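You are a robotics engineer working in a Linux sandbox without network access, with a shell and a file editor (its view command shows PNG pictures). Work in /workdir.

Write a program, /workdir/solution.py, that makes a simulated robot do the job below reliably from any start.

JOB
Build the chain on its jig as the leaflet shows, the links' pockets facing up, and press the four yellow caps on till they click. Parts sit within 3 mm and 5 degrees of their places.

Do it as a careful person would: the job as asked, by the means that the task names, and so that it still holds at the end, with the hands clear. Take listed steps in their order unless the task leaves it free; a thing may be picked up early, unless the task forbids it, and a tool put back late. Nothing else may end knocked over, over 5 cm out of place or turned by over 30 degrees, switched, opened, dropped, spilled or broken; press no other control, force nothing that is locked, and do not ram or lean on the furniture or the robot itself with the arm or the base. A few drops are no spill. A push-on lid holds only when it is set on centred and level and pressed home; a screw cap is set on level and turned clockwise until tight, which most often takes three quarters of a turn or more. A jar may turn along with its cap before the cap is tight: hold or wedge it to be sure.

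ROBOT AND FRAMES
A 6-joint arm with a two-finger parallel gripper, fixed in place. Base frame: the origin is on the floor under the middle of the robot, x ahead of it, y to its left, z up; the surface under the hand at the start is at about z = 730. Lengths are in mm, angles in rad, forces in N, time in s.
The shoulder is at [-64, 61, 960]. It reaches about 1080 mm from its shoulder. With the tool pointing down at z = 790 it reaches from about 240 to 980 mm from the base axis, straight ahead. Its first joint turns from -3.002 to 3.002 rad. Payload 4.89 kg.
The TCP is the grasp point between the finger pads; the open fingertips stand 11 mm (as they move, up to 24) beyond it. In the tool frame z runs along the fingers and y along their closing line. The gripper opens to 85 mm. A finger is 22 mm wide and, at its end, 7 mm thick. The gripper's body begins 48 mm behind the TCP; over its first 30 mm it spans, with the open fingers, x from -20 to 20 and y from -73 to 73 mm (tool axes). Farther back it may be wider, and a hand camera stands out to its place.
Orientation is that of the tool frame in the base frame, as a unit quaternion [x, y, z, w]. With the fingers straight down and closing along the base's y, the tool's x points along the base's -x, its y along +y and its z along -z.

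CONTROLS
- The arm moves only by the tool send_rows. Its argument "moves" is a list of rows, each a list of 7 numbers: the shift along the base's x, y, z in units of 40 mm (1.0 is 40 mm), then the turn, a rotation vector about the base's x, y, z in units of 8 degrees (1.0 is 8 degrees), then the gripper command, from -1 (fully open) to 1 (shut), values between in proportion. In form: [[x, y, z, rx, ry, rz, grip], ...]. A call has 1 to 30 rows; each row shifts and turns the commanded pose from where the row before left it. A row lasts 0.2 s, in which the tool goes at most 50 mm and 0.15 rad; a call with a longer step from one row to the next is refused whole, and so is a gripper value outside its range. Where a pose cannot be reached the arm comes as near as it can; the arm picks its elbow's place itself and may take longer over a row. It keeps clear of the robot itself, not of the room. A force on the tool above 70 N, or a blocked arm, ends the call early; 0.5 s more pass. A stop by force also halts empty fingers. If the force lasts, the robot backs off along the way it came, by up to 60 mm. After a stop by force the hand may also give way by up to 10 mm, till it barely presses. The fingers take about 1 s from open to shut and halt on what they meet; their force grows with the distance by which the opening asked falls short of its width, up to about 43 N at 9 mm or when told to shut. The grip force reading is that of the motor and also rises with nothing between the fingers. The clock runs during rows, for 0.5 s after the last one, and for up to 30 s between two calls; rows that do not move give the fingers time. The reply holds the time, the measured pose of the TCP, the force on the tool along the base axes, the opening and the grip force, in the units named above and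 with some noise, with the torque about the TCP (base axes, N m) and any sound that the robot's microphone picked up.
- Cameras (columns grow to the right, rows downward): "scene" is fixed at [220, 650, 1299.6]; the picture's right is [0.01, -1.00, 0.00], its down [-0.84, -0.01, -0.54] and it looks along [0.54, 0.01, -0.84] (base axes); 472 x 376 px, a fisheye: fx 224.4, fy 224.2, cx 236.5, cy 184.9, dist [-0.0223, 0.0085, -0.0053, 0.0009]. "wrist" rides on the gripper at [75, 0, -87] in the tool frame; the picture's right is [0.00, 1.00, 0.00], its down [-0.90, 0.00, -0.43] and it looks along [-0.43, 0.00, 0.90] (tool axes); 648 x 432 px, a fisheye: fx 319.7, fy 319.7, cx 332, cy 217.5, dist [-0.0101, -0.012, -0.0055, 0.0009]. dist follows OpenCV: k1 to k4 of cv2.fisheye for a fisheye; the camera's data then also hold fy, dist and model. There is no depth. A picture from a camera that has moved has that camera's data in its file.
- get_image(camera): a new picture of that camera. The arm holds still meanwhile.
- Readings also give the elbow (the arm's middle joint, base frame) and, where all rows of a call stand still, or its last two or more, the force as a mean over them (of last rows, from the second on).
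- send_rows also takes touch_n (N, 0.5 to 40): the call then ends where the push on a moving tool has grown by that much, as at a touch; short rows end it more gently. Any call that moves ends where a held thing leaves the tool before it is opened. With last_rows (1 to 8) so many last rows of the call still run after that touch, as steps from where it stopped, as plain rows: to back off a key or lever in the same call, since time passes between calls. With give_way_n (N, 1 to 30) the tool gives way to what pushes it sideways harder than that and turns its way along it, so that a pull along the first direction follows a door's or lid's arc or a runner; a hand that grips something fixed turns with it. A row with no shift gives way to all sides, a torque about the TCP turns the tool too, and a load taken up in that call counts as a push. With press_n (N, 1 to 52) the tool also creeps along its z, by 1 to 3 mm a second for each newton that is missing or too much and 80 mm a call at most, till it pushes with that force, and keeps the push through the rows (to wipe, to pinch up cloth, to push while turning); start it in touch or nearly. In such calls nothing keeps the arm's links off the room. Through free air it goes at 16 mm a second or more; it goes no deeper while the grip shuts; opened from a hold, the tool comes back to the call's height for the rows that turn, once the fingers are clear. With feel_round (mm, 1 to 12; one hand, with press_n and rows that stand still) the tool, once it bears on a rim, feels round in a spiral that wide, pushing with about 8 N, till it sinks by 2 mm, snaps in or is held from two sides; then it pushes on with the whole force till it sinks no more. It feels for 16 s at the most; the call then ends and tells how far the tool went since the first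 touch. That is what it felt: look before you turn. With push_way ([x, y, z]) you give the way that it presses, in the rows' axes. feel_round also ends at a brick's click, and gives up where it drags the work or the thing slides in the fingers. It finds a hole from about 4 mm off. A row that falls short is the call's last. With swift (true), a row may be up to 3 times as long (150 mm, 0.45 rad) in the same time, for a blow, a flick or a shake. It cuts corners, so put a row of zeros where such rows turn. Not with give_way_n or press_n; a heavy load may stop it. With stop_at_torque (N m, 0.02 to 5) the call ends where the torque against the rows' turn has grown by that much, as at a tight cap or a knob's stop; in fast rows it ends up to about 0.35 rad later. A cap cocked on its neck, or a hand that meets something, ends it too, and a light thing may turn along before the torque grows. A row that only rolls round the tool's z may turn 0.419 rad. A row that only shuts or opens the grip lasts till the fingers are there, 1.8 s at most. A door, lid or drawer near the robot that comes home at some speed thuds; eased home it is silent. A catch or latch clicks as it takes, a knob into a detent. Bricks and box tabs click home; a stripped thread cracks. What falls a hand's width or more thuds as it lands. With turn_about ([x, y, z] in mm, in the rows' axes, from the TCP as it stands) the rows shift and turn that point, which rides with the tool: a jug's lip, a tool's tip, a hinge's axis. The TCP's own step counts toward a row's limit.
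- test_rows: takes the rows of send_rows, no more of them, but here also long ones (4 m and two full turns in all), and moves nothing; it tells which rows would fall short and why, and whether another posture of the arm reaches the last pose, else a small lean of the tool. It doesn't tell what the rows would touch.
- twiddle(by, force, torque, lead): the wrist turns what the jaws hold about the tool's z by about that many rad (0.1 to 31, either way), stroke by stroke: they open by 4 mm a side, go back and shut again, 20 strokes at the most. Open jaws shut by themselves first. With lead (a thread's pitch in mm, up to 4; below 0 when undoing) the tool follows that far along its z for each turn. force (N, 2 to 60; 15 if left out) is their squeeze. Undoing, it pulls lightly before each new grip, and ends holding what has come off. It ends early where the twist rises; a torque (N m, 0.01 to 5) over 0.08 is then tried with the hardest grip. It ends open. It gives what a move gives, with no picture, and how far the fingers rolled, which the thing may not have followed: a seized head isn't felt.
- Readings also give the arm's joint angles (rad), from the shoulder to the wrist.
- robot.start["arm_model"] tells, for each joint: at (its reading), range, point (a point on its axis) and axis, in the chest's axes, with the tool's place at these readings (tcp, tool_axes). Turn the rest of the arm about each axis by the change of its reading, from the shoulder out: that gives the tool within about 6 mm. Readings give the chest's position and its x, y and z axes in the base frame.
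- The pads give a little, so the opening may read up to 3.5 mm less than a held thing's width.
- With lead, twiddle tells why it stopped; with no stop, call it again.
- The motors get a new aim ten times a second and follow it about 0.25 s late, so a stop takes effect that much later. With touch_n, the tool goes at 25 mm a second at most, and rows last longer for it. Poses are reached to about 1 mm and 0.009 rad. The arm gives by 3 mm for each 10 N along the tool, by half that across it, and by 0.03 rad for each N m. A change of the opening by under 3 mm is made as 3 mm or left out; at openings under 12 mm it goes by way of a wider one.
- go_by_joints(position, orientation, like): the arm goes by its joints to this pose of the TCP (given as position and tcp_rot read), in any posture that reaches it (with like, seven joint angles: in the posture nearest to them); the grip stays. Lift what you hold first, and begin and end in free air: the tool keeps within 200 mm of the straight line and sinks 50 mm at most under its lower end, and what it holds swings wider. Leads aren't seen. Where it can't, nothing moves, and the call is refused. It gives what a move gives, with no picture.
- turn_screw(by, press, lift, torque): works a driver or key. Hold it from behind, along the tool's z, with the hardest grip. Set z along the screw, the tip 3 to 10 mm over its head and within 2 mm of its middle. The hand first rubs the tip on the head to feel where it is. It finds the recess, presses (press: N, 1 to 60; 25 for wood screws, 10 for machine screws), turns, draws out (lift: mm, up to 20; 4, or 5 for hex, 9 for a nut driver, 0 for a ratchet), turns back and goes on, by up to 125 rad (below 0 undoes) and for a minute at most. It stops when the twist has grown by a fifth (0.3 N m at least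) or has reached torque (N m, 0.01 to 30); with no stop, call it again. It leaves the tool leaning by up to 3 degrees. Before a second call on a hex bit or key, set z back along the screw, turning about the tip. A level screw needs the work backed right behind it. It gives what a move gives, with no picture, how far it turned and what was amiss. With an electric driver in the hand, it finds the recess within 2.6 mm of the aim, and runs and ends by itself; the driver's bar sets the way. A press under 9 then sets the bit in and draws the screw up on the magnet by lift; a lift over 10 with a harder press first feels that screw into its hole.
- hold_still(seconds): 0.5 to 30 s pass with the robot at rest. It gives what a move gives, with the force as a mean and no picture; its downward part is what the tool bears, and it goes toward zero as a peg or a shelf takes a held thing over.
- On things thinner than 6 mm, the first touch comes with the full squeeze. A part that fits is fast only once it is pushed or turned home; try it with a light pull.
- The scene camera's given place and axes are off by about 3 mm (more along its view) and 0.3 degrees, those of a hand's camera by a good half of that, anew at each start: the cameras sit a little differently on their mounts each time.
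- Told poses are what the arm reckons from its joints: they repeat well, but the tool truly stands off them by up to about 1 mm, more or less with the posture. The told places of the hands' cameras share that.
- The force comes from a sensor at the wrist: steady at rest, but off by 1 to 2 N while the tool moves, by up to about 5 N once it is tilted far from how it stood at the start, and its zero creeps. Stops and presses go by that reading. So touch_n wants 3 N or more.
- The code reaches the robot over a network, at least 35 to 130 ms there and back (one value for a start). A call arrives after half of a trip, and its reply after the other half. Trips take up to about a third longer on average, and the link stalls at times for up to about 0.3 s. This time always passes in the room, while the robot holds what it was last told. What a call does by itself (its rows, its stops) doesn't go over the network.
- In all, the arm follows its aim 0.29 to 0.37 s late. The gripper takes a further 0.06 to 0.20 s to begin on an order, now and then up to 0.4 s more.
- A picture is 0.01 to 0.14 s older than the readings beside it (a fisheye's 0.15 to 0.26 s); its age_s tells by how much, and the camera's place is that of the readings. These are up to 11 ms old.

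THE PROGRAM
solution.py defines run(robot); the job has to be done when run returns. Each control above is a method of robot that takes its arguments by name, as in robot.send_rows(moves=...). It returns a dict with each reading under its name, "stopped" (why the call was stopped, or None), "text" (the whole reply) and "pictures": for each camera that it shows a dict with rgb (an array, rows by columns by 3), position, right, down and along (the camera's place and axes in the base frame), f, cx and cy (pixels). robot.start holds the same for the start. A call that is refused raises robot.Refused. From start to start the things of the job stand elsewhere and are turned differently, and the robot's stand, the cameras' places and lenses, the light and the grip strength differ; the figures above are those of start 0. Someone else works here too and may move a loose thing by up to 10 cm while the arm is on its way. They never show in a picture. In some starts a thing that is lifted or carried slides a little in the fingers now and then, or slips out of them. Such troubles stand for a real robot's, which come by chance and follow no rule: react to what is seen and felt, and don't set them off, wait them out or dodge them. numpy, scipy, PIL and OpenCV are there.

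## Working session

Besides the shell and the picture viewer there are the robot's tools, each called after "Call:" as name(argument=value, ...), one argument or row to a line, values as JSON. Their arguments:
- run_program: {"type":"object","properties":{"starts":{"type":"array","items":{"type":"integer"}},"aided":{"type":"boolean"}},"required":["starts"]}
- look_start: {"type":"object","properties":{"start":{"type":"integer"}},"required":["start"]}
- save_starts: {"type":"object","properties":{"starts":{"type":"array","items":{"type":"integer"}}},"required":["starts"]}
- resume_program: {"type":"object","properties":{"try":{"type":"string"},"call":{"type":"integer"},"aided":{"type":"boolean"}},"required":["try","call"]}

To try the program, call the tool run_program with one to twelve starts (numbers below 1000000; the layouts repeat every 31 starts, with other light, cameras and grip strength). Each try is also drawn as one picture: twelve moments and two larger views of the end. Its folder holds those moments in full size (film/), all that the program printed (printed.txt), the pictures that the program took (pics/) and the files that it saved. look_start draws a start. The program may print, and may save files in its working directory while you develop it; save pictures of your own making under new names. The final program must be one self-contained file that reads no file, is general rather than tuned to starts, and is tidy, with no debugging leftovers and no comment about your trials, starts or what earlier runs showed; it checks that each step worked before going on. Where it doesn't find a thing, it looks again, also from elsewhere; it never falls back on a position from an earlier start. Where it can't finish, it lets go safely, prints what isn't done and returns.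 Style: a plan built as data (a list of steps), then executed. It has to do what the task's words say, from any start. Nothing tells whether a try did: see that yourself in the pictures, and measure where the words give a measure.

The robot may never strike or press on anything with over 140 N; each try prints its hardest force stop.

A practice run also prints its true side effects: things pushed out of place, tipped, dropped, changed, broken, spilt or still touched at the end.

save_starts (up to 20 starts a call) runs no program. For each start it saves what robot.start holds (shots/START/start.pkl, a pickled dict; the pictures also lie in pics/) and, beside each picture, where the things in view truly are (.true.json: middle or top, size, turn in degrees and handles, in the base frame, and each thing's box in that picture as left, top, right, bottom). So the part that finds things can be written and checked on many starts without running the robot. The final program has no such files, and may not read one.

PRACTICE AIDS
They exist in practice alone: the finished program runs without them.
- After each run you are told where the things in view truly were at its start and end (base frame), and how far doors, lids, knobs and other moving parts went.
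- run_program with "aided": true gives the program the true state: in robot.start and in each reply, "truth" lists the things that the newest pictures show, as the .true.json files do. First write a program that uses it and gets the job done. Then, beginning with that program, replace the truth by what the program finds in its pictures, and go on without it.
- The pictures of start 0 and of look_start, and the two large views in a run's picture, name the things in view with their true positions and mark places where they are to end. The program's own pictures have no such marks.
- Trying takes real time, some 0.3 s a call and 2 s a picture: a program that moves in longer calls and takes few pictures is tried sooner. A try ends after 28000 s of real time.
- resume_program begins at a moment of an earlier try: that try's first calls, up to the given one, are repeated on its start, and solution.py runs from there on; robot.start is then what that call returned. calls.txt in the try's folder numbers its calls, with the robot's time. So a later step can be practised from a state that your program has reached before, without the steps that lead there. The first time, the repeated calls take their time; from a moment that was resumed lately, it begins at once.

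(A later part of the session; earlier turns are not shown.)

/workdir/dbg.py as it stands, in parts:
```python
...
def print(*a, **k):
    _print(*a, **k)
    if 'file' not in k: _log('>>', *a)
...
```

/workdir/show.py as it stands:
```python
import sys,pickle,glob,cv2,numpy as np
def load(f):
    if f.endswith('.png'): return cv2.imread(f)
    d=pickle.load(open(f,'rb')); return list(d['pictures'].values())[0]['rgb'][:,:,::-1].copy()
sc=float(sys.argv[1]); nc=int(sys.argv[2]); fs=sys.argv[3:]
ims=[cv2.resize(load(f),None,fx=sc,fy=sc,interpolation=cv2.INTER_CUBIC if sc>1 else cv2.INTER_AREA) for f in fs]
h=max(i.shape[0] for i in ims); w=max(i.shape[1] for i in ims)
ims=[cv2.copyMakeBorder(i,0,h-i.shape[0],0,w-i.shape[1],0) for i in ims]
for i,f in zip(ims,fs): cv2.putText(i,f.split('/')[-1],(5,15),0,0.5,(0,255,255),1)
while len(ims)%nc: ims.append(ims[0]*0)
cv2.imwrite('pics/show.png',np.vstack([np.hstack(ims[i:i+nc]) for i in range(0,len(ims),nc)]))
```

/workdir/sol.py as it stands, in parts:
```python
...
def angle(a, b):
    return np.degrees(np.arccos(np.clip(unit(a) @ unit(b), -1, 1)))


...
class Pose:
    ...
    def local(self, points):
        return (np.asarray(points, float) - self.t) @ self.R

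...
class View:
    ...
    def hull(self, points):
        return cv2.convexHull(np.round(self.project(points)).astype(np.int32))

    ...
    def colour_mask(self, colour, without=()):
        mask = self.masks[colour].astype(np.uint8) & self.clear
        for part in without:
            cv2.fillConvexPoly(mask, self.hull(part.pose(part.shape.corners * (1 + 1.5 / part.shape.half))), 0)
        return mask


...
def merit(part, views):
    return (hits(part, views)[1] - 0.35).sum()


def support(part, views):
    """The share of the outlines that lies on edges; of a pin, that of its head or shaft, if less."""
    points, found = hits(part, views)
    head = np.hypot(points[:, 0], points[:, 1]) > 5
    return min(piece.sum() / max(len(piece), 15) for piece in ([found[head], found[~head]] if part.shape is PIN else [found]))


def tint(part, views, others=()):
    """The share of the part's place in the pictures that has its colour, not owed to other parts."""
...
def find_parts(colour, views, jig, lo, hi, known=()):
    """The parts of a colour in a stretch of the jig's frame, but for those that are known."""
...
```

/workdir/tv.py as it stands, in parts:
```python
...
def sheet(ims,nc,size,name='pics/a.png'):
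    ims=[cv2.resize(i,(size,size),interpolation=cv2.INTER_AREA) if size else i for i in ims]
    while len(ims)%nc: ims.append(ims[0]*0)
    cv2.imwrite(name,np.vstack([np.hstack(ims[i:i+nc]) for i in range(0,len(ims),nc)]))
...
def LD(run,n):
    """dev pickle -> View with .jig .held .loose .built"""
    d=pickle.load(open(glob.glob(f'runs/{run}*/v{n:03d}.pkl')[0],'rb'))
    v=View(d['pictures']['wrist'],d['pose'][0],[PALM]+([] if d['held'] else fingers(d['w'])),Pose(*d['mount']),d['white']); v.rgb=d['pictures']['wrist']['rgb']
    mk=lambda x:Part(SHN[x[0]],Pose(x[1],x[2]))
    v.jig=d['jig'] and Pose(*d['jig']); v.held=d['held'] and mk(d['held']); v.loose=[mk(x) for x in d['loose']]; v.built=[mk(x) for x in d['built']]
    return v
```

```bash
cd /workdir; grep END runs/013_*/log.txt; grep -v '^      c' runs/013_start24/log.txt | grep -v in_place | cut -c1-330 | head -150
```

```text
runs/013_start0/log.txt:END real 998
runs/013_start13/log.txt:END real 965
runs/013_start17/log.txt:END real 876
runs/013_start24/log.txt:END real 2141
runs/013_start29/log.txt:END real 1003
runs/013_start30/log.txt:END real 924
  = find_the_jig [427.2 540.4 766. ] yaw -45.04 mount [0.2 1.4 1.8] white [np.float32(2.0), np.float32(-0.0)]
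  work_on ===== pin 1 into its socket real 32
  = survey 15 blue link[370.8 195.4 -15.5]T0 blue link[-164.1  204.2  -16. ]T0 blue link[157.1 179.4 -16. ]T0 blue link[-270.    89.8  -16. ]T0 red link[-326.3  155.9  -16. ]T0 roller[-218.8   13.6  -16. ]T0 roller[ 44.2 -81.7 -28. ]T0 cap[-32.  211.3 -17. ]T0 cap[230.3 103.  -17. ]T0 cap[ 14.2 138.9 -17. ]T0 cap[437.   76.5 -29
  measure pin[-200.7  -25.6    8.5]T0
  = measure True pin[-200.3  -25.3    8.5]T0
  pick pitch 0 roll -28 open 21 tool [-200.3  -25.3   36.4] held [ 0.   0.  27.9] pitch 0.0 roll 0.0 rest None
  = pick [ 0.3 -0.  27.8] pitch 0.0 roll 0.0
  = inspect sup 0.55 [ 0.5  0.1 32.7] pitch -3.1 roll -0.0
  = inspect sup 0.74 [ 0.6  0.2 36.5] pitch 2.2 roll 0.1
  let_go pin[-101.9    0.5   25.9]T0
  work_on ===== pin 2 into its socket real 108
  measure pin[201.2 -25.1   8.5]T0
  = measure True pin[200.4 -25.   10.1]T1
  pick pitch 1 roll 26 open 21 tool [200.  -25.3  38. ] held [ 0.   0.  27.9] pitch 0.0 roll 0.0 rest None
  = pick [-0.5 -0.  28. ] pitch 0.0 roll 0.0
>> pin 2 into its socket: the pin has swung in the fingers
  let_go pin[-160.   120.2   15. ]T0
  work_on ===== pin 2 into its socket real 147
  = survey 15 blue link[382.8 201.9 -18.9]T8 blue link[-163.9  203.8  -16. ]T0 blue link[157.4 179.2 -16. ]T0 blue link[-270.1   89.5  -16. ]T0 red link[-326.5  155.7  -16. ]T0 roller[-218.9   13.4  -16. ]T0 roller[ 44.5 -81.7 -28. ]T0 cap[-31.8 211.3 -17. ]T0 cap[ 14.3 138.8 -17. ]T0 cap[230.7 103.  -17. ]T0 cap[437.3  76.3 -29
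  measure pin[-161.   120.     8.5]T0
  = measure True pin[-161.   120.1    8.5]T0
  pick pitch 0 roll -4 open 21 tool [-161.   120.1   36.4] held [-0.  -0.  27.9] pitch -0.0 roll -0.0 rest None
  = pick [ 0.2 -0.  28.2] pitch -0.0 roll -0.0
  = inspect sup 0.66 [-0.7  0.1 28. ] pitch -0.0 roll 0.0
  = inspect sup 0.68 [-0.7  0.1 27.9] pitch -0.0 roll 0.1
  let_go pin[-30.8  -0.4  24.1]T1
  work_on ===== pin 3 into its socket real 262
  measure pin[-254.9  -25.7   10.5]T1
  = measure True pin[-255.5  -24.8    8.5]T0
  pick pitch 0 roll 6 open 21 tool [-255.5  -24.8   36.4] held [-0.   0.  27.9] pitch -0.0 roll 0.0 rest None
  = pick [ 0.  -0.  27.6] pitch -0.0 roll 0.0
  = inspect sup 0.67 [-6.6  0.2 32.2] pitch -9.4 roll 0.0
>> pin 3 into its socket: the pin has swung in the fingers
  let_go pin[320.   80.   10.7]T0
  work_on ===== pin 3 into its socket real 316
  = survey 13 blue link[375.6 197.6 -14. ]T7 blue link[-164.1  204.7  -16. ]T0 blue link[-270.2   89.8  -16. ]T0 blue link[157.2 179.4 -16. ]T0 red link[-326.6  156.2  -16. ]T0 roller[-218.8   13.5  -16. ]T0 roller[ 44.5 -81.8 -28. ]T0 cap[-32. 211. -17.]T0 cap[ 14.4 138.9 -17. ]T0 cap[230.4 103.  -17. ]T0 cap[436.7  76.3 -29. ]
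  measure pin[255.2 -25.5   8.5]T0
  = measure True pin[255.1 -24.9   8.5]T0
  pick pitch 0 roll 6 open 21 tool [255.1 -24.9  36.4] held [-0.  -0.  27.9] pitch -0.0 roll -0.0 rest None
  = pick [ 0.4  0.  28. ] pitch -0.0 roll -0.0
  = inspect sup 0.69 [-0.5  0.1 27.8] pitch 0.0 roll 0.0
  let_go pin[34.4  0.  24.6]T0
  work_on ===== pin 4 into its socket real 407
  measure pin[355.7  54.3 -17.6]T96
  = measure True pin[356.5  54.6 -17.1]T93
  pick pitch 60 roll 65 open 21 tool [375.3  41.6  -1.1] held [-2.5 -0.  27.8] pitch -33.3 roll -0.0 rest (array([ 42.7, 198.5,  30.3]), 33)
  = pick [-2.8  0.  28.1] pitch -33.3 roll -0.0
  let_go pin[ 60.1 200.9  10.2]T0
  work_on ===== pin 4 into its socket real 459
  measure pin[ 60.1 200.9  10.2]T0
  = measure True pin[ 59.3 201.2  10.1]T1
  pick pitch 1 roll -5 open 21 tool [ 59.1 201.3  38. ] held [ 0.   0.  27.9] pitch 0.0 roll -0.0 rest None
  = pick [-0.3 -0.  27.4] pitch 0.0 roll -0.0
>> pin 4 into its socket: the pin slipped out of the fingers
  work_on ===== pin 4 into its socket real 479
  = survey 12 blue link[382.9 202.  -19.1]T8 blue link[-163.8  203.9  -16. ]T0 blue link[157.2 179.1 -16. ]T0 blue link[-269.9   89.7  -16. ]T0 red link[-326.2  155.8  -16. ]T0 roller[-218.6   13.5  -16. ]T0 roller[ 44.6 -81.7 -28. ]T0 cap[-31.8 211.1 -17. ]T0 cap[230.6 102.8 -17. ]T0 cap[ 14.4 138.8 -17. ]T0 cap[437.2  76.4 -29
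  measure pin[104.  190.8 -19. ]T92
  = measure True pin[102.5 190.9 -18.2]T94
  pick pitch 38 roll -98 open 21 tool [118.5 187.3   2.5] held [-0.4 -0.  26.4] pitch 57.0 roll 0.0 rest (array([-159.9,  110.7,   23.2]), 57)
  = pick [-0.7  0.  27.1] pitch 57.0 roll 0.0
  let_go pin[-139.5  120.4    9.9]T0
  work_on ===== pin 4 into its socket real 576
  measure pin[-139.5  120.4    9.9]T0
  = measure True pin[-140.8  119.8    8.5]T0
  pick pitch 0 roll -6 open 21 tool [-140.8  119.8   36.4] held [ 0.  -0.  27.9] pitch -0.0 roll -0.0 rest None
  = pick [-0.2  0.  28.4] pitch -0.0 roll -0.0
  = inspect sup 0.69 [-0.9  0.1 28.4] pitch 0.2 roll 0.0
  let_go pin[102.4  -0.3  24.2]T0
  work_on ===== lower blue link onto pins 1 and 2 real 614
  measure blue link[157.2 179.1 -16. ]T0
  = measure True blue link[157.  179.1 -16. ]T0
  pick pitch 0 roll 9 open 46 tool [157.  179.1   1.2] held [ 0.  -0.  17.2] pitch -0.0 roll 0.0 rest None
  = pick [ 0.6  0.  17. ] pitch -0.0 roll 0.0
>> lower blue link onto pins 1 and 2: the blue link slipped out of the fingers
  work_on ===== lower blue link onto pins 1 and 2 real 636
  = survey 11 blue link[382.7 201.9 -19.3]T172 blue link[-163.8  204.1  -16. ]T0 blue link[-270.    89.8  -16. ]T0 blue link[-40.8  87.3 -16. ]T0 red link[-326.2  156.   -16. ]T0 roller[-218.7   13.7  -16. ]T0 cap[-31.9 211.2 -17. ]T0 cap[ 14.3 138.9 -17. ]T0 cap[230.5 103.1 -17. ]T0 roller[ 44.5 -81.6 -28. ]T0 cap[437.2  76.5 -
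  measure blue link[-40.8  87.3 -16. ]T0
  = measure True blue link[-41.2  87.3 -16. ]T0
  pick pitch 0 roll 85 open 46 tool [-41.2  87.3   1.2] held [ 0.  -0.  17.2] pitch 0.0 roll 0.0 rest None
  = pick [ 0.3 -0.  17.4] pitch 0.0 roll 0.0
  = inspect sup 0.83 [-0.   0.2 17.6] pitch 0.4 roll -0.0
>> lower blue link onto pins 1 and 2: the blue link slipped out of the fingers
  work_on ===== lower blue link onto pins 1 and 2 real 689
  = survey 11 blue link[383.2 202.1 -19.3]T8 blue link[-163.8  204.1  -16. ]T0 blue link[-269.9   89.8  -16. ]T0 blue link[-67.6  55.7 -16. ]T0 red link[-326.3  155.9  -16. ]T0 roller[-218.6   13.5  -16. ]T0 roller[ 44.6 -81.7 -28. ]T0 cap[-31.7 211.2 -17. ]T0 cap[ 14.4 138.8 -17. ]T0 cap[230.5 103.  -17. ]T0 cap[437.1  76.4 -29
  measure blue link[-67.6  55.7 -16. ]T0
  = measure True blue link[-67.8  55.8 -16. ]T0
  measure blue link[-163.8  204.1  -16. ]T0
  = measure True blue link[-163.7  204.   -16. ]T0
  pick pitch 0 roll -72 open 46 tool [-163.7  204.     1.2] held [-0.   0.  17.2] pitch -0.0 roll 0.0 rest None
  = pick [ 0.1  0.  17.6] pitch -0.0 roll 0.0
  = inspect sup 0.83 [-0.3  0.2 17.6] pitch 0.5 roll 0.0
  let_go blue link[-67.9   0.6   7.8]T0
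  work_on ===== lower blue link onto pins 3 and 4 real 773
  measure blue link[-67.8  55.8 -16. ]T0
  = measure True blue link[-68.2  56.  -16. ]T0
  measure blue link[-269.9   89.8  -16. ]T0
  = measure True blue link[-270.2   90.   -16. ]T0
  pick pitch 0 roll 19 open 46 tool [-270.2   90.     1.2] held [-0.   0.  17.2] pitch -0.0 roll 0.0 rest None
  = pick [-0.5  0.  17.1] pitch -0.0 roll 0.0
  = inspect sup 0.83 [-0.5  0.2 17.3] pitch 0.4 roll -0.0
  let_go blue link[67.8 -0.1  8.1]T0
  work_on ===== roller onto pin 1 real 823
  measure roller[ 44.6 -81.7 -28. ]T0
  = measure True roller[ 44.3 -81.6 -28. ]T0
  pick pitch 0 roll -6 open 42 tool [ 44.3 -81.6 -10.5] held [-0.  -0.  17.5] pitch 0.0 roll 0.0 rest None
  = pick [ 0.3 -0.  16.9] pitch 0.0 roll 0.0
  = inspect sup 0.67 [-0.3  0.2 17.7] pitch 2.4 roll -0.0
  let_go roller[-102.1    0.5   23.5]T0
  work_on ===== roller onto pin 4 real 862
  measure roller[-218.6   13.5  -16. ]T0
  = measure True roller[-219.1   14.   -16. ]T0
  pick pitch 0 roll 17 open 42 tool [-219.1   14.     1.5] held [ 0.   0.  17.5] pitch -0.0 roll 0.0 rest None
  = pick [ 0.   0.  18.1] pitch -0.0 roll 0.0
  = inspect sup 0.67 [-0.5  0.2 18.4] pitch 2.3 roll -0.0
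  let_go roller[102.3  -0.2  22.9]T0
  work_on ===== red link onto pins 2 and 3 real 900
  measure red link[-326.3  155.9  -16. ]T0
  = measure True red link[-326.2  156.1  -16. ]T0
  pick pitch 0 roll 35 open 46 tool [-327.2  152.2    1.2] held [-4.   0.  17.2] pitch -0.0 roll -0.0 rest None
  = pick [-4.1  0.  17.4] pitch -0.0 roll -0.0
  = inspect sup 0.84 [-4.2  0.2 17.6] pitch 0.6 roll -0.0
  let_go red link[ 0.7 -0.  23.7]T0
  work_on ===== upper blue link onto pins 1 and 2 real 940
  measure blue link[-68.2  56.  -16. ]T0
  = measure True blue link[-67.9  56.  -16. ]T0
  measure blue link[383.2 202.1 -19.3]T8
  = measure True blue link[381.3 201.4 -16.7]T178
  pick pitch 38 roll 34 open 46 tool [376.7 199.4   3. ] held [ 8.   0.  18.7] pitch 142.2 roll -0.0 rest (array([-260.4,  101.7,   31.1]), 52)
  = pick [ 7.8  0.  18. ] pitch 142.2 roll -0.0
  let_go blue link[-279.   100.2   26.2]T90
  work_on ===== upper blue link onto pins 1 and 2 real 984
  measure blue link[-67.9  56.  -16. ]T0
  = measure True blue link[-67.8  55.7 -16. ]T0
  measure blue link[-279.   100.2   26.2]T90
  = measure True blue link[-277.7  100.3   26. ]T90
  pick pitch 30 roll 113 open 46 tool [-293.1   98.1   36.9] held [-8.   0.  17.2] pitch 60.0 roll 0.0 rest (array([-289.2,  101. ,   -0.5]), 60)
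  = pick [-7.8 -0.  17.1] pitch 60.0 roll 0.0
  let_go blue link[-300.6  100.6  -14.3]T0
  work_on ===== upper blue link onto pins 1 and 2 real 1026
  measure blue link[-67.8  55.7 -16. ]T0
  = measure True blue link[-67.5  56.  -16. ]T0
  measure blue link[-300.6  100.6  -14.3]T0
  = measure True blue link[-300.   100.8  -16. ]T180
  pick pitch 38 roll -83 open 46 tool [-295.9  101.1    2.5] held [ 8.   0.  17.2] pitch 142.5 roll -0.0 rest (array([-261.6,  101.6,   30.1]), 52)
  = pick [ 7.6 -0.  17.1] pitch 142.5 roll -0.0
  let_go blue link[-279.7  100.2   27.2]T90
  work_on ===== upper blue link onto pins 1 and 2 real 1070
  measure blue link[-67.5  56.  -16. ]T0
  = measure True blue link[-67.9  56.  -16. ]T0
  measure blue link[-279.7  100.2   27.2]T90
```

```bash
cd /workdir; grep -v '^      c' runs/013_start24/log.txt | grep -v in_place | cut -c1-250 | sed -n 150,185p; grep -n -B6 'measure True blue link\[381.3' runs/013_start24/log.txt | cut -c1-150;  grep -n -B6 'measure True blue link\[-300. ' runs/013_start24/log.txt | cut -c1-150; grep -n -B7 '= survey' runs/013_start24/log.txt | grep pic | head -12; cat sv.py
```

```text
  measure blue link[-279.7  100.2   27.2]T90
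  = measure True blue link[-279.5  100.4   26. ]T90
  pick pitch 30 roll 115 open 46 tool [-291.4   99.1   22.9] held [-12.   -0.    3.3] pitch 60.0 roll 0.0 rest (array([-177.2,  161.3,   -1.7]), 60)
  = pick [-12.    0.    3.2] pitch 60.0 roll 0.0
  let_go blue link[-179.9  160.1  -13.3]T0
  work_on ===== upper blue link onto pins 1 and 2 real 1112
  measure blue link[-67.9  56.  -16. ]T0
  = measure True blue link[-67.7  55.8 -16. ]T0
  measure blue link[-179.9  160.1  -13.3]T0
  = measure True blue link[-181.2  159.6  -16. ]T0
  pick pitch 0 roll 77 open 46 tool [-181.2  159.6    1.2] held [-0.  -0.  17.2] pitch -0.0 roll 0.0 rest None
  = pick [-0.3  0.  17.5] pitch -0.0 roll 0.0
  = inspect sup 0.81 [-0.6  0.2 17.4] pitch 0.4 roll -0.0
  let_go blue link[-67.7  -0.4  39.8]T0
  work_on ===== upper blue link onto pins 3 and 4 real 1157
  measure blue link[-67.7  55.8 -16. ]T0
  = measure True blue link[-67.7  55.7 -16. ]T0
  = survey 5 blue link[-67.9  55.9 -16. ]T0 cap[-32.2 211.3 -17. ]T0 cap[ 14.1 139.  -17. ]T0 cap[230.2 103.  -17. ]T0 cap[436.8  76.3 -29. ]T180
  measure blue link[-67.9  55.9 -16. ]T0
  = measure True blue link[-68.3  55.7 -16. ]T0
  = survey 5 blue link[-68.   55.7 -16. ]T0 cap[-32.6 211.2 -17. ]T0 cap[ 14.1 139.  -17. ]T0 cap[230. 103. -17.]T0 cap[436.7  76.3 -29. ]T180
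  measure blue link[-68.   55.7 -16. ]T0
  = measure True blue link[-67.9  55.7 -16. ]T0
  measure blue link[-67.9  55.7 -16. ]T0
  = measure True blue link[-67.8  55.8 -16. ]T0
>> upper blue link onto pins 3 and 4: no blue link can be seen and reached
  work_on ===== upper blue link onto pins 3 and 4 real 1230
  = survey 5 blue link[-67.8  55.9 -16. ]T0 cap[-32.2 211.2 -17. ]T0 cap[ 14.2 139.  -17. ]T0 cap[230.3 103.  -17. ]T0 cap[436.7  76.3 -29. ]T180
  measure blue link[-67.8  55.9 -16. ]T0
  = measure True blue link[-67.9  55.6 -16. ]T0
  = survey 5 blue link[-67.9  55.6 -16. ]T0 cap[-32.3 210.9 -17. ]T0 cap[ 14.1 138.9 -17. ]T0 cap[230.1 103.  -17. ]T0 cap[436.7  76.3 -29. ]T180
  measure blue link[-67.9  55.6 -16. ]T0
  = measure True blue link[-68.   55.8 -16. ]T0
  measure blue link[-68.   55.8 -16. ]T0
  = measure True blue link[-67.8  55.7 -16. ]T0
>> upper blue link onto pins 3 and 4: no blue link can be seen and reached
589-  measure blue link[383.2 202.1 -19.3]T8
590-      c428 t915 n30 d[ 270.2 -167.7   -2.3]  -> [175.  142.5  93.6] w85.2 F[-0.5, 0.8, 0.5] 
591-      c429 t918 n12 d[126.1 -78.3  -1.1]  -> [319.7 177.   91.9] w85.2 F[-0.6, 0.1, -0.2] 
592-      c430 pic v093
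593-      c431 t920 n5 d[ 98.6 -84.9   0.9]  -> [448.7 186.4  92.6] w85.2 F[-0.8, 0.2, 0.7] 
594-      c432 pic v094
595:  = measure True blue link[381.3 201.4 -16.7]T178
643-  = measure True blue link[-67.5  56.  -16. ]T0
644-  measure blue link[-300.6  100.6  -14.3]T0
645-      c467 t1004 n8 d[-147.1  204.7    1.6]  -> [-292.2   32.6   97.2] w84.8 F[-0.3, 0.0, 0.7] 
646-      c468 pic v101
647-      c469 t1006 n5 d[106.7  75.6   0.5]  -> [-269.3  161.8   97.4] w84.8 F[-0.2, -0.3, 0.0] 
648-      c470 pic v102
649:  = measure True blue link[-300.   100.8  -16. ]T180
20-      c18 pic v008
22-      c20 pic v009
24-      c22 pic v010
95-      c75 pic v020
97-      c77 pic v021
99-      c79 pic v022
180-      c139 pic v033
182-      c141 pic v034
184-      c143 pic v035
265-      c198 pic v045
267-      c200 pic v046
269-      c202 pic v047
# sv.py RUN scale ncol n1 n2 ... -> pics/show.png
import sys,glob,subprocess
fs=[glob.glob(f'runs/{sys.argv[1]}*/v{int(n):03d}.pkl')[0] for n in sys.argv[4:]]
subprocess.run(['python3','show.py',sys.argv[2],sys.argv[3]]+fs)
```

```bash
cd /workdir && python3 sv.py 013_start24 1 2 93 94 101 102 10 22
```

```text
(no output)
```

View /workdir/pics/show.png

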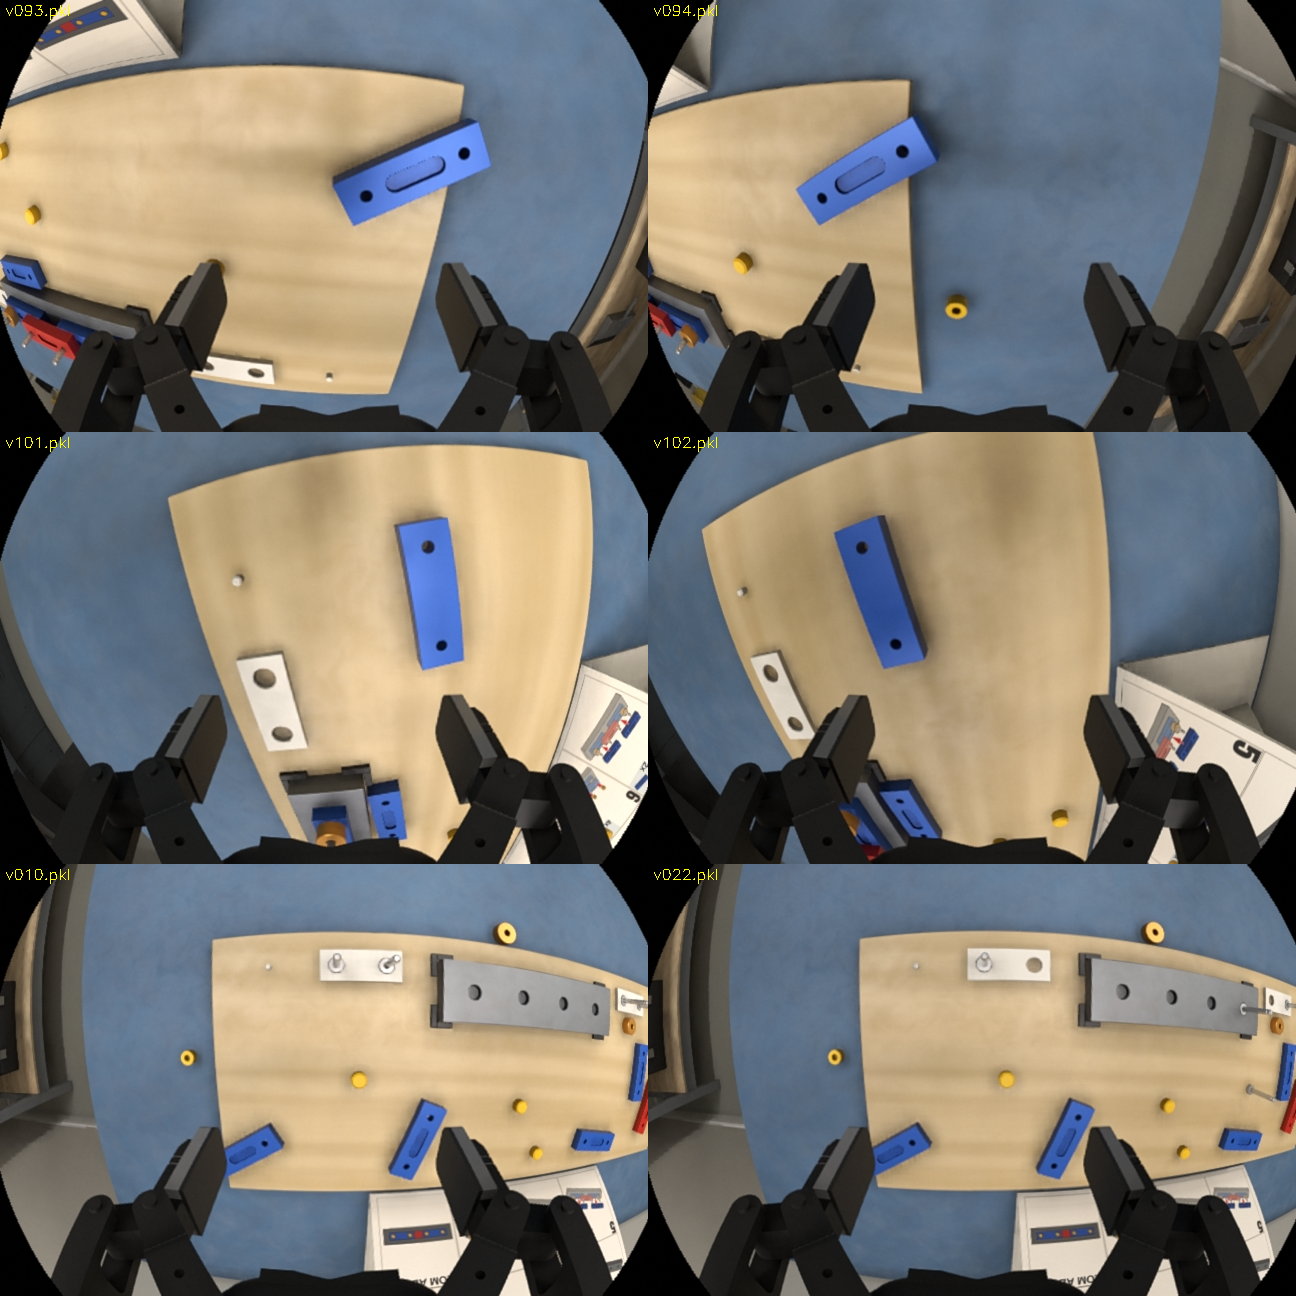

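```bash
cd /workdir && cat > tmp.py <<'EOF'
from tv import *
np.set_printoptions(precision=1,suppress=True,linewidth=200)
r='013_start24'
ims=[]
for ns in ((93,94),(20,21,22),(45,46,47)):
    vs=[LD(r,n) for n in ns]; J=vs[0].jig
    P=find_parts('blue',vs,J,(290,110),(470,290),[])
    for p in P: print(ns,J.local(p.pose.t),angle(p.pose.up,Z),support(p,vs),tint(p,vs),merit(p,vs))
    for v in vs[-2:] if len(ns)==2 else vs[-1:]:
        im=v.rgb[:,:,::-1].copy(); m=v.colour_mask('blue')>0; im[m]=im[m]//2+np.array([0,0,120],np.uint8); im[v.clear==0]//=2
        for p in P: cv2.polylines(im,[v.hull(p.pose(p.shape.corners))],True,(0,255,0))
        ims.append(im)
sheet(ims,2,0)
EOF
python3 tmp.py
```

```text
(93, 94) [370.6 195.5 -16. ] 0.00011461573343250252 0.8596193784224039 0.9595556598607525 218.1170939647889
(20, 21, 22) [382.8 201.9 -18.9] 8.060104274335874 0.5906494912131729 0.9643062751871042 73.63874431123091
(45, 46, 47) [382.9 202.  -19.1] 8.07830932248149 0.59191008820226 0.9707943925233645 74.50830716629605
```

View /workdir/pics/a.png

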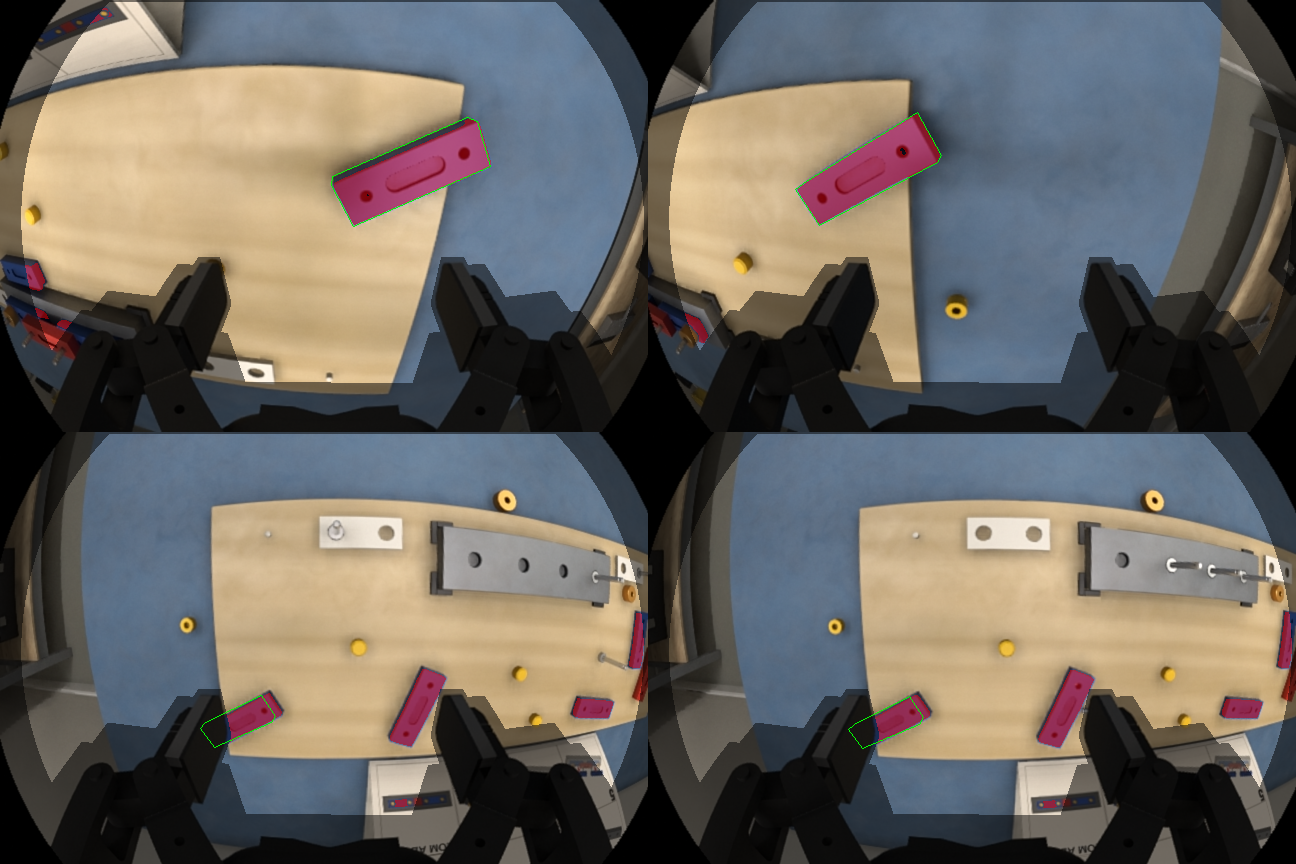

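```bash
cd /workdir && for s in 013_start24 012_start11; do grep -B4 'slipped\|swung' runs/$s/log.txt | cut -c1-330; done; sed -n 28,62p runs/013_start24/log.txt | cut -c1-220
```

```text
      c62 t109 n2 d[0. 0. 0.]  -> [199.6 -25.7  38.1] w6.8 F[-1.1, 0.3, 0.2] mean force: [-1.29, 0.13, 0.22]
  = pick [-0.5 -0.  28. ] pitch 0.0 roll 0.0
      c63 t113 n15 d[-94.2 236.8  99.4]  -> [-34.3  75.6 137.7] w6.8 F[0.6, -1.0, 0.2] 
      c64 pic v018
>> pin 2 into its socket: the pin has swung in the fingers
--
      c125 t259 n2 d[ 0. -1.  0.]  -> [22.6 -0.2 68.2] w6.8 F[0.4, -0.1, 0.6] 
      c126 t260 n1 d[  0.   0. -16.] {'touch_n': 6} -> [22.6 -0.  60.2] w6.8 F[0.7, -0.3, 1.7] stopped in row 1: TOUCH
      c127 t262 n6 d[52.6 53.1 80. ]  -> [ 22.4  74.8 140. ] w6.8 F[0.1, 0.0, -0.4] 
      c128 pic v031
>> pin 3 into its socket: the pin has swung in the fingers
--
      c189 t427 n1 d[ -0.2  -0.1 -35.1] {'touch_n': 6} -> [ 58.8 200.9  37.5] w21.1 F[0.1, -0.2, 0.8] 
      c190 t429 n2 d[0. 0. 0.]  -> [ 58.8 200.9  37.5] w7.2 F[0.2, -0.2, 0.9] mean force: [0.11, -0.1, 0.91]
  = pick [-0.3 -0.  27.4] pitch 0.0 roll -0.0
      c191 t431 n18 d[ -58.7 -119.3   99.4]  -> [ 62.4 190.1 137.4] w0.0 F[0.6, 0.0, 0.2] stopped in row 6: the held thing left the tool; the commanded pose is now the measured one
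>> pin 4 into its socket: the pin slipped out of the fingers
--
      c250 t578 n1 d[ -0.3   0.3 -35.2] {'touch_n': 6} -> [157.3 179.7   1. ] w46.4 F[0.8, 0.0, 0.8] 
      c251 t579 n2 d[0. 0. 0.]  -> [157.3 179.5   0.9] w31.6 F[-0.6, -0.1, 0.6] mean force: [0.4, -0.14, 1.02]
  = pick [ 0.6  0.  17. ] pitch -0.0 roll 0.0
      c252 t584 n18 d[-232.7   85.2  101.1]  -> [-67.9  75.4 102.5] w0.0 F[0.9, 0.5, -0.2] heard: thud stopped in row 18: the held thing left the tool; the commanded pose is now the measured one
>> lower blue link onto pins 1 and 2: the blue link slipped out of the fingers
--
      c275 t635 n7 d[-28.    9.9 101.1]  -> [-67.6  74.9 102.2] w31.6 F[0.7, -0.1, -0.3] 
      c276 pic v062
  = inspect sup 0.83 [-0.   0.2 17.6] pitch 0.4 roll -0.0
      c277 t636 n3 d[-53.4 -52.9   0.4]  -> [-68.   -0.7 102.5] w0.0 F[0.3, 1.1, 0.0] heard: thud stopped in row 3: the held thing left the tool; the commanded pose is now the measured one
>> lower blue link onto pins 1 and 2: the blue link slipped out of the fingers
      c96 t170 n1 d[ -0.2   0.8 -35.1] {'touch_n': 6} -> [-254.8  -26.8   37.4] w21.2 F[0.5, -0.2, 0.9] 
      c97 t172 n2 d[0. 0. 0.]  -> [-254.8  -26.8   37.3] w6.8 F[0.5, -0.3, 0.8] mean force: [0.32, -0.03, 1.12]
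  = pick [-0.6 -0.  28.2] pitch 0.0 roll -0.0
      c98 t173 n27 d[ 323.4 -180.9  100.4]  -> [-224.2  -17.8  137.6] w0.0 F[-0.7, 0.2, 0.1] stopped in row 7: the held thing left the tool; the commanded pose is now the measured one
>> pin 4 into its socket: the pin slipped out of the fingers
--
      c215 t432 n1 d[ -0.    0.3 -35.2] {'touch_n': 6} -> [119.9 -93.7 -10. ] w42.0 F[0.0, 0.5, 0.9] 
      c216 t433 n2 d[0. 0. 0.]  -> [119.9 -93.7 -10. ] w28.0 F[-0.4, 0.3, 0.9] mean force: [-0.25, 0.4, 0.78]
  = pick [ 0.2  0.  18. ] pitch -0.0 roll -0.0
      c217 t435 n19 d[-143.1  170.4  113. ]  -> [ 86.2 -90.9 102.8] w0.0 F[0.1, -0.5, 0.5] heard: thud stopped in row 7: the held thing left the tool; the commanded pose is now the measured one
>> roller onto pin 1: the roller slipped out of the fingers
      c24 pic v011
      c25 t50 n5 d[-129.2   -3.4    0.2]  -> [-259.5  -58.9  120.7] w85.2 F[0.6, 0.3, 0.7] 
      c26 pic v012
  = measure True pin[-200.3  -25.3    8.5]T0
  pick pitch 0 roll -28 open 21 tool [-200.3  -25.3   36.4] held [ 0.   0.  27.9] pitch 0.0 roll 0.0 rest None
      c27 t52 n3 d[ 65.6 -18.1 -32.7]  -> [-200.5  -24.9   87.7] w85.2 F[0.0, 0.3, 0.4] 
      c28 t54 n2 d[0. 0. 0.]  -> [-200.5  -24.9   87.8] w20.4 F[-0.1, 0.1, 0.0] mean force: [-0.14, 0.13, 0.17]
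      c29 t55 n1 d[ -0.2  -0.4 -16.3] {'touch_n': 8} -> [-199.7  -25.2   72.1] w20.4 F[0.3, 0.8, 0.9] 
      c30 t56 n2 d[ 0.  0. -1.]  -> [-199.7  -25.2   71. ] w20.4 F[0.1, 1.2, 0.7] 
      c31 t58 n1 d[ -0.5   0.3 -34.5] {'touch_n': 6} -> [-201.   -25.5   36.3] w20.4 F[-0.1, 0.4, 0.3] 
      c32 t60 n2 d[0. 0. 0.]  -> [-200.7  -25.3   36.3] w6.8 F[2.1, 0.2, 0.1] mean force: [0.86, 0.25, 0.27]
  = pick [ 0.3 -0.  27.8] pitch 0.0 roll 0.0
      c33 t65 n23 d[140.9   0.8 101. ]  -> [-101.1   73.6  137. ] w6.8 F[-0.1, -0.2, -0.7] 
      c34 pic v013
  = inspect sup 0.55 [ 0.5  0.1 32.7] pitch -3.1 roll -0.0
      c35 t67 n5 d[-53.7 -50.6   5.2]  -> [-103.5   -0.2  142.7] w6.8 F[0.8, 0.2, -0.3] 
      c36 t71 n2 d[  0.2  -0.1 -72.5] {'touch_n': 8} -> [-103.6    0.2   70.3] w6.8 F[0.3, -0.1, -0.1] 
      c37 t72 n2 d[0. 0. 0.]  -> [-103.6    0.2   70.2] w6.8 F[0.5, 0.4, 0.3] 
      c38 t73 n1 d[  0.   0. -16.] {'touch_n': 6} -> [-103.7    0.4   70. ] w6.8 F[-0.2, 0.7, 0.6] stopped in row 1: TOUCH
      c39 t75 n6 d[53.  52.3 72.2]  -> [-103.    74.5  142. ] w6.8 F[0.8, 0.2, 0.0] 
      c40 pic v014
  = inspect sup 0.74 [ 0.6  0.2 36.5] pitch 2.2 roll 0.1
      c41 t77 n3 d[-50.8 -55.    4. ]  -> [-99.8  -0.5 146.3] w6.8 F[0.9, 0.3, -0.8] 
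      c42 t80 n2 d[  0.    0.3 -72.3] {'touch_n': 8} -> [-100.1    0.    74.2] w6.8 F[0.5, 0.4, -0.3] 
      c43 t82 n1 d[  0.    0.  -16.2] {'touch_n': 6} -> [-100.     0.2   62.4] w6.8 F[1.0, 0.1, 0.9] stopped in row 1: TOUCH
  let_go pin[-101.9    0.5   25.9]T0
      c44 t83 n2 d[0. 0. 0.]  -> [-100.1    0.1   62.4] w20.8 F[0.8, -0.4, -0.3] mean force: [0.92, -0.1, -0.14]
      c45 t84 n2 d[ 0.8 -0.9 35. ]  -> [-99.4  -0.5  97.6] w20.8 F[0.5, 0.6, -0.4] 
      c46 t86 n2 d[0.  0.  3.7]  -> [-99.2  -0.3 101.3] w20.8 F[0.5, 0.3, -0.6] 
      c47 t88 n2 d[0. 0. 0.]  -> [-99.2  -0.3 101.4] w85.2 F[0.5, 0.5, -0.4] mean force: [0.5, 0.4, -0.39]
      c48 t89 n2 d[0. 0. 0.]  -> [-99.2  -0.3 101.4] w85.2 F[0.3, 0.4, -0.3] mean force: [0.48, 0.41, -0.38]
      c49 t92 n15 d[ 77.4 -62.9  13.6]  -> [  0.1   9.8 115.2] w85.2 F[0.3, 0.1, 0.3] 
      c50 pic v015
  = in_place True pin-102 n1 off [-1.1  0.8  0. ] sup 0.82 tint 0.00
  work_on ===== pin 2 into its socket real 108
```

```bash
cd /workdir && grep -B9 -A3 '^>>' runs/013_start0/log.txt runs/013_start29/log.txt | cut -d/ -f3- | cut -c9-260; awk '/measure True pin\[-161/{f=1} f' runs/013_start24/log.txt | head -32 | cut -c1-260
```

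```text
      c233 pic v047
      c234 t422 n5 d[-117.7   56.1   -0.3]  -> [-389.8   59.5   95.3] w85.1 F[-0.1, 0.0, 1.5] 
      c235 pic v048
  = measure True blue link[-322.3   61.8  -16. ]T0
  pick pitch 0 roll 88 open 46 tool [-322.3   61.8    1.2] held [ 0.   0.  17.2] pitch 0.0 roll 0.0 rest None
      c236 t426 n13 d[ 49.2 -46.2  -7.3]  -> [-322.6   62.7   88.3] w85.1 F[-1.3, 0.5, 1.4] 
      c237 t428 n2 d[0. 0. 0.]  -> [-322.7   62.8   88.3] w45.9 F[-1.3, 0.6, 1.3] mean force: [-1.25, 0.59, 1.44]
      c238 t430 n2 d[ -0.5  -1.  -52.2] {'touch_n': 8} -> [-322.1   61.5   36.6] w45.9 F[-0.8, -0.1, 1.7] 
      c239 t433 n1 d[  0.    0.3 -35.5] {'touch_n': 6} -> [-321.6   61.6   13.2] w45.9 F[-0.3, 0.1, 2.3] stopped in row 1: TOUCH
>> upper blue link onto pins 1 and 2: the fingers met something on their way to the blue link
      c240 t434 n3 d[ 0.   0.  85.5]  -> [-322.4   61.5   99. ] w45.9 F[-0.6, -0.2, 1.7] 
      c241 t436 n2 d[0. 0. 0.]  -> [-322.4   61.5   98.8] w85.1 F[-0.7, -0.2, 1.5] mean force: [-0.78, -0.07, 1.52]
      c242 t437 n2 d[0. 0. 0.]  -> [-322.5   61.5   98.8] w85.1 F[-0.8, -0.1, 1.6] mean force: [-0.81, -0.08, 1.56]

      c126 pic v030
  = measure True blue link[ 81.5 182.8 -16. ]T0
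  pick pitch 0 roll 59 open 46 tool [ 81.5 182.8   1.2] held [ 0.  -0.  17.2] pitch -0.0 roll 0.0 rest None
      c127 t240 n10 d[-59.1  34.8  -8.4]  -> [ 80.6 183.   88.1] w85.2 F[0.0, 0.3, 0.0] 
      c128 t242 n2 d[0. 0. 0.]  -> [ 80.6 183.   88.2] w46.4 F[-0.1, 0.1, 0.1] mean force: [-0.1, 0.15, -0.08]
      c129 t245 n2 d[  0.5  -0.7 -52. ] {'touch_n': 8} -> [ 81.6 183.1  36.7] w46.4 F[-0.3, 0.1, 0.2] 
      c130 t247 n1 d[ -0.3  -0.1 -35.5] {'touch_n': 6} -> [ 81.4 183.    1. ] w46.4 F[-0.4, 0.1, -0.1] 
      c131 t249 n2 d[0. 0. 0.]  -> [ 81.4 183.    1.1] w0.0 F[-0.4, 0.2, 0.1] mean force: [-0.35, 0.19, -0.04]
      c132 t251 n2 d[0. 0. 0.]  -> [ 81.4 183.    1.1] w46.0 F[-0.2, 0.2, 0.2] mean force: [-0.35, 0.18, -0.05]
>> lower blue link onto pins 1 and 2: the fingers missed the blue link
      c133 t253 n4 d[ 0.   0.  97.4]  -> [ 81.4 182.9  98.4] w46.0 F[-0.6, 0.5, -0.4] 
      c134 t254 n2 d[0. 0. 0.]  -> [ 81.4 182.9  98.4] w84.8 F[-0.7, 0.5, -0.6] mean force: [-0.61, 0.45, -0.64]
      c135 t256 n2 d[0. 0. 0.]  -> [ 81.4 182.9  98.4] w84.8 F[-0.6, 0.5, -0.7] mean force: [-0.63, 0.46, -0.66]
  = measure True pin[-161.   120.1    8.5]T0
  pick pitch 0 roll -4 open 21 tool [-161.   120.1   36.4] held [-0.  -0.  27.9] pitch -0.0 roll -0.0 rest None
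      c84 t180 n7 d[ 63.1 -24.  -33. ]  -> [-161.1  120.    88.1] w84.8 F[-0.3, 0.2, 0.5] 
      c85 t182 n2 d[0. 0. 0.]  -> [-161.1  120.    88. ] w21.1 F[-0.6, 0.4, 0.1] mean force: [-0.46, 0.29, 0.29]
      c86 t183 n1 d[  0.1   0.  -16.5] {'touch_n': 8} -> [-161.   119.9   71.2] w21.1 F[0.3, 0.2, 1.1] 
      c87 t185 n1 d[  0.1   0.1 -34.7] {'touch_n': 6} -> [-161.2  120.2   36.7] w21.1 F[-0.1, -0.6, 1.1] 
      c88 t187 n2 d[0. 0. 0.]  -> [-161.2  120.2   36.6] w7.2 F[-0.3, -0.5, 1.1] mean force: [-0.26, -0.65, 0.95]
  = pick [ 0.2 -0.  28.2] pitch -0.0 roll -0.0
      c89 t191 n19 d[  58.  -122.   101.1]  -> [-34.1  75.1 137.7] w7.2 F[-0.3, 0.4, 0.0] 
      c90 pic v025
  = inspect sup 0.66 [-0.7  0.1 28. ] pitch -0.0 roll 0.0
      c91 t193 n3 d[-53.7 -52.7  -0.2]  -> [-34.6  -0.  137.4] w7.2 F[0.3, 0.3, -0.6] 
      c92 t196 n2 d[ -0.2   0.  -71.9] {'touch_n': 8} -> [-35.2  -0.1  66. ] w7.2 F[0.4, 0.2, -0.6] 
      c93 t198 n1 d[  0.    0.  -16.5] {'touch_n': 6} -> [-35.3   0.1  60.2] w7.2 F[0.0, -0.4, 1.2] stopped in row 1: TOUCH
      c94 t200 n6 d[53.3 52.4 77.3]  -> [-34.7  74.3 137.4] w7.2 F[-0.5, 0.0, -1.0] 
      c95 pic v026
  = inspect sup 0.68 [-0.7  0.1 27.9] pitch -0.0 roll 0.1
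      c96 t201 n3 d[-52.7 -52.6   0. ]  -> [-34.7  -0.9 137.8] w7.2 F[-0.2, -0.2, 0.1] 
      c97 t205 n2 d[  0.5   0.5 -72.3] {'touch_n': 8} -> [-34.4   0.7  64.9] w7.2 F[0.8, -0.1, 0.0] 
      c98 t206 n2 d[-1.  0.  1.]  -> [-35.2  -0.4  65.9] w7.2 F[1.0, -0.1, -0.1] 
      c99 t207 n1 d[  0.    0.  -16.4] {'touch_n': 6} -> [-35.2  -0.2  60.3] w7.2 F[0.2, 0.2, 1.4] stopped in row 1: TOUCH
      c100 t217 n3 d[0. 0. 0.] {'press_n': 10, 'feel_round': 3} -> [-31.7  -0.9  52.1] w6.8 F[0.0, 0.5, 0.9] mean force: [-0.11, -0.81, 7.45] the tool went since the first touch: [1.7, -3.0, -7.9] stopped in row 3: it sank and bears again, or is held from two 
  let_go pin[-30.8  -0.4  24.1]T1
      c101 t218 n2 d[0. 0. 0.]  -> [-31.7  -0.9  52.1] w20.8 F[0.3, 0.3, -0.1] mean force: [0.07, 0.49, 0.07]
      c102 t220 n2 d[-0.5 -0.2 35. ]  -> [-31.7  -1.5  87.6] w20.8 F[0.4, 0.0, -0.2] 
      c103 t221 n2 d[ 0.   0.  13.6]  -> [-31.8  -1.6 100.1] w20.8 F[0.3, 0.2, 0.4] 
      c104 t223 n2 d[0. 0. 0.]  -> [-31.8  -1.6 100.1] w85.2 F[0.5, 0.3, 0.1] mean force: [0.36, 0.34, 0.12]
      c105 t224 n2 d[0. 0. 0.]  -> [-31.8  -1.6 100.2] w85.2 F[0.4, 0.3, -0.2] mean force: [0.38, 0.33, 0.14]
      c106 t228 n15 d[ 30.6 -14.3  14.8]  -> [ -0.2  10.5 116.4] w85.2 F[-0.6, 0.2, -0.3] 
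      c107 pic v027
  = in_place True pin-102 n1 off [-1.4  0.6  0.1] sup 0.85 tint 0.00
  = in_place True pin-34 n1 off [-0.9  0.4  0.1] sup 0.72 tint 0.00
```

```bash
cd /workdir && python3 sv.py 013_start24 0.8 3 13 14 18 25 30 31
```

```text
(no output)
```

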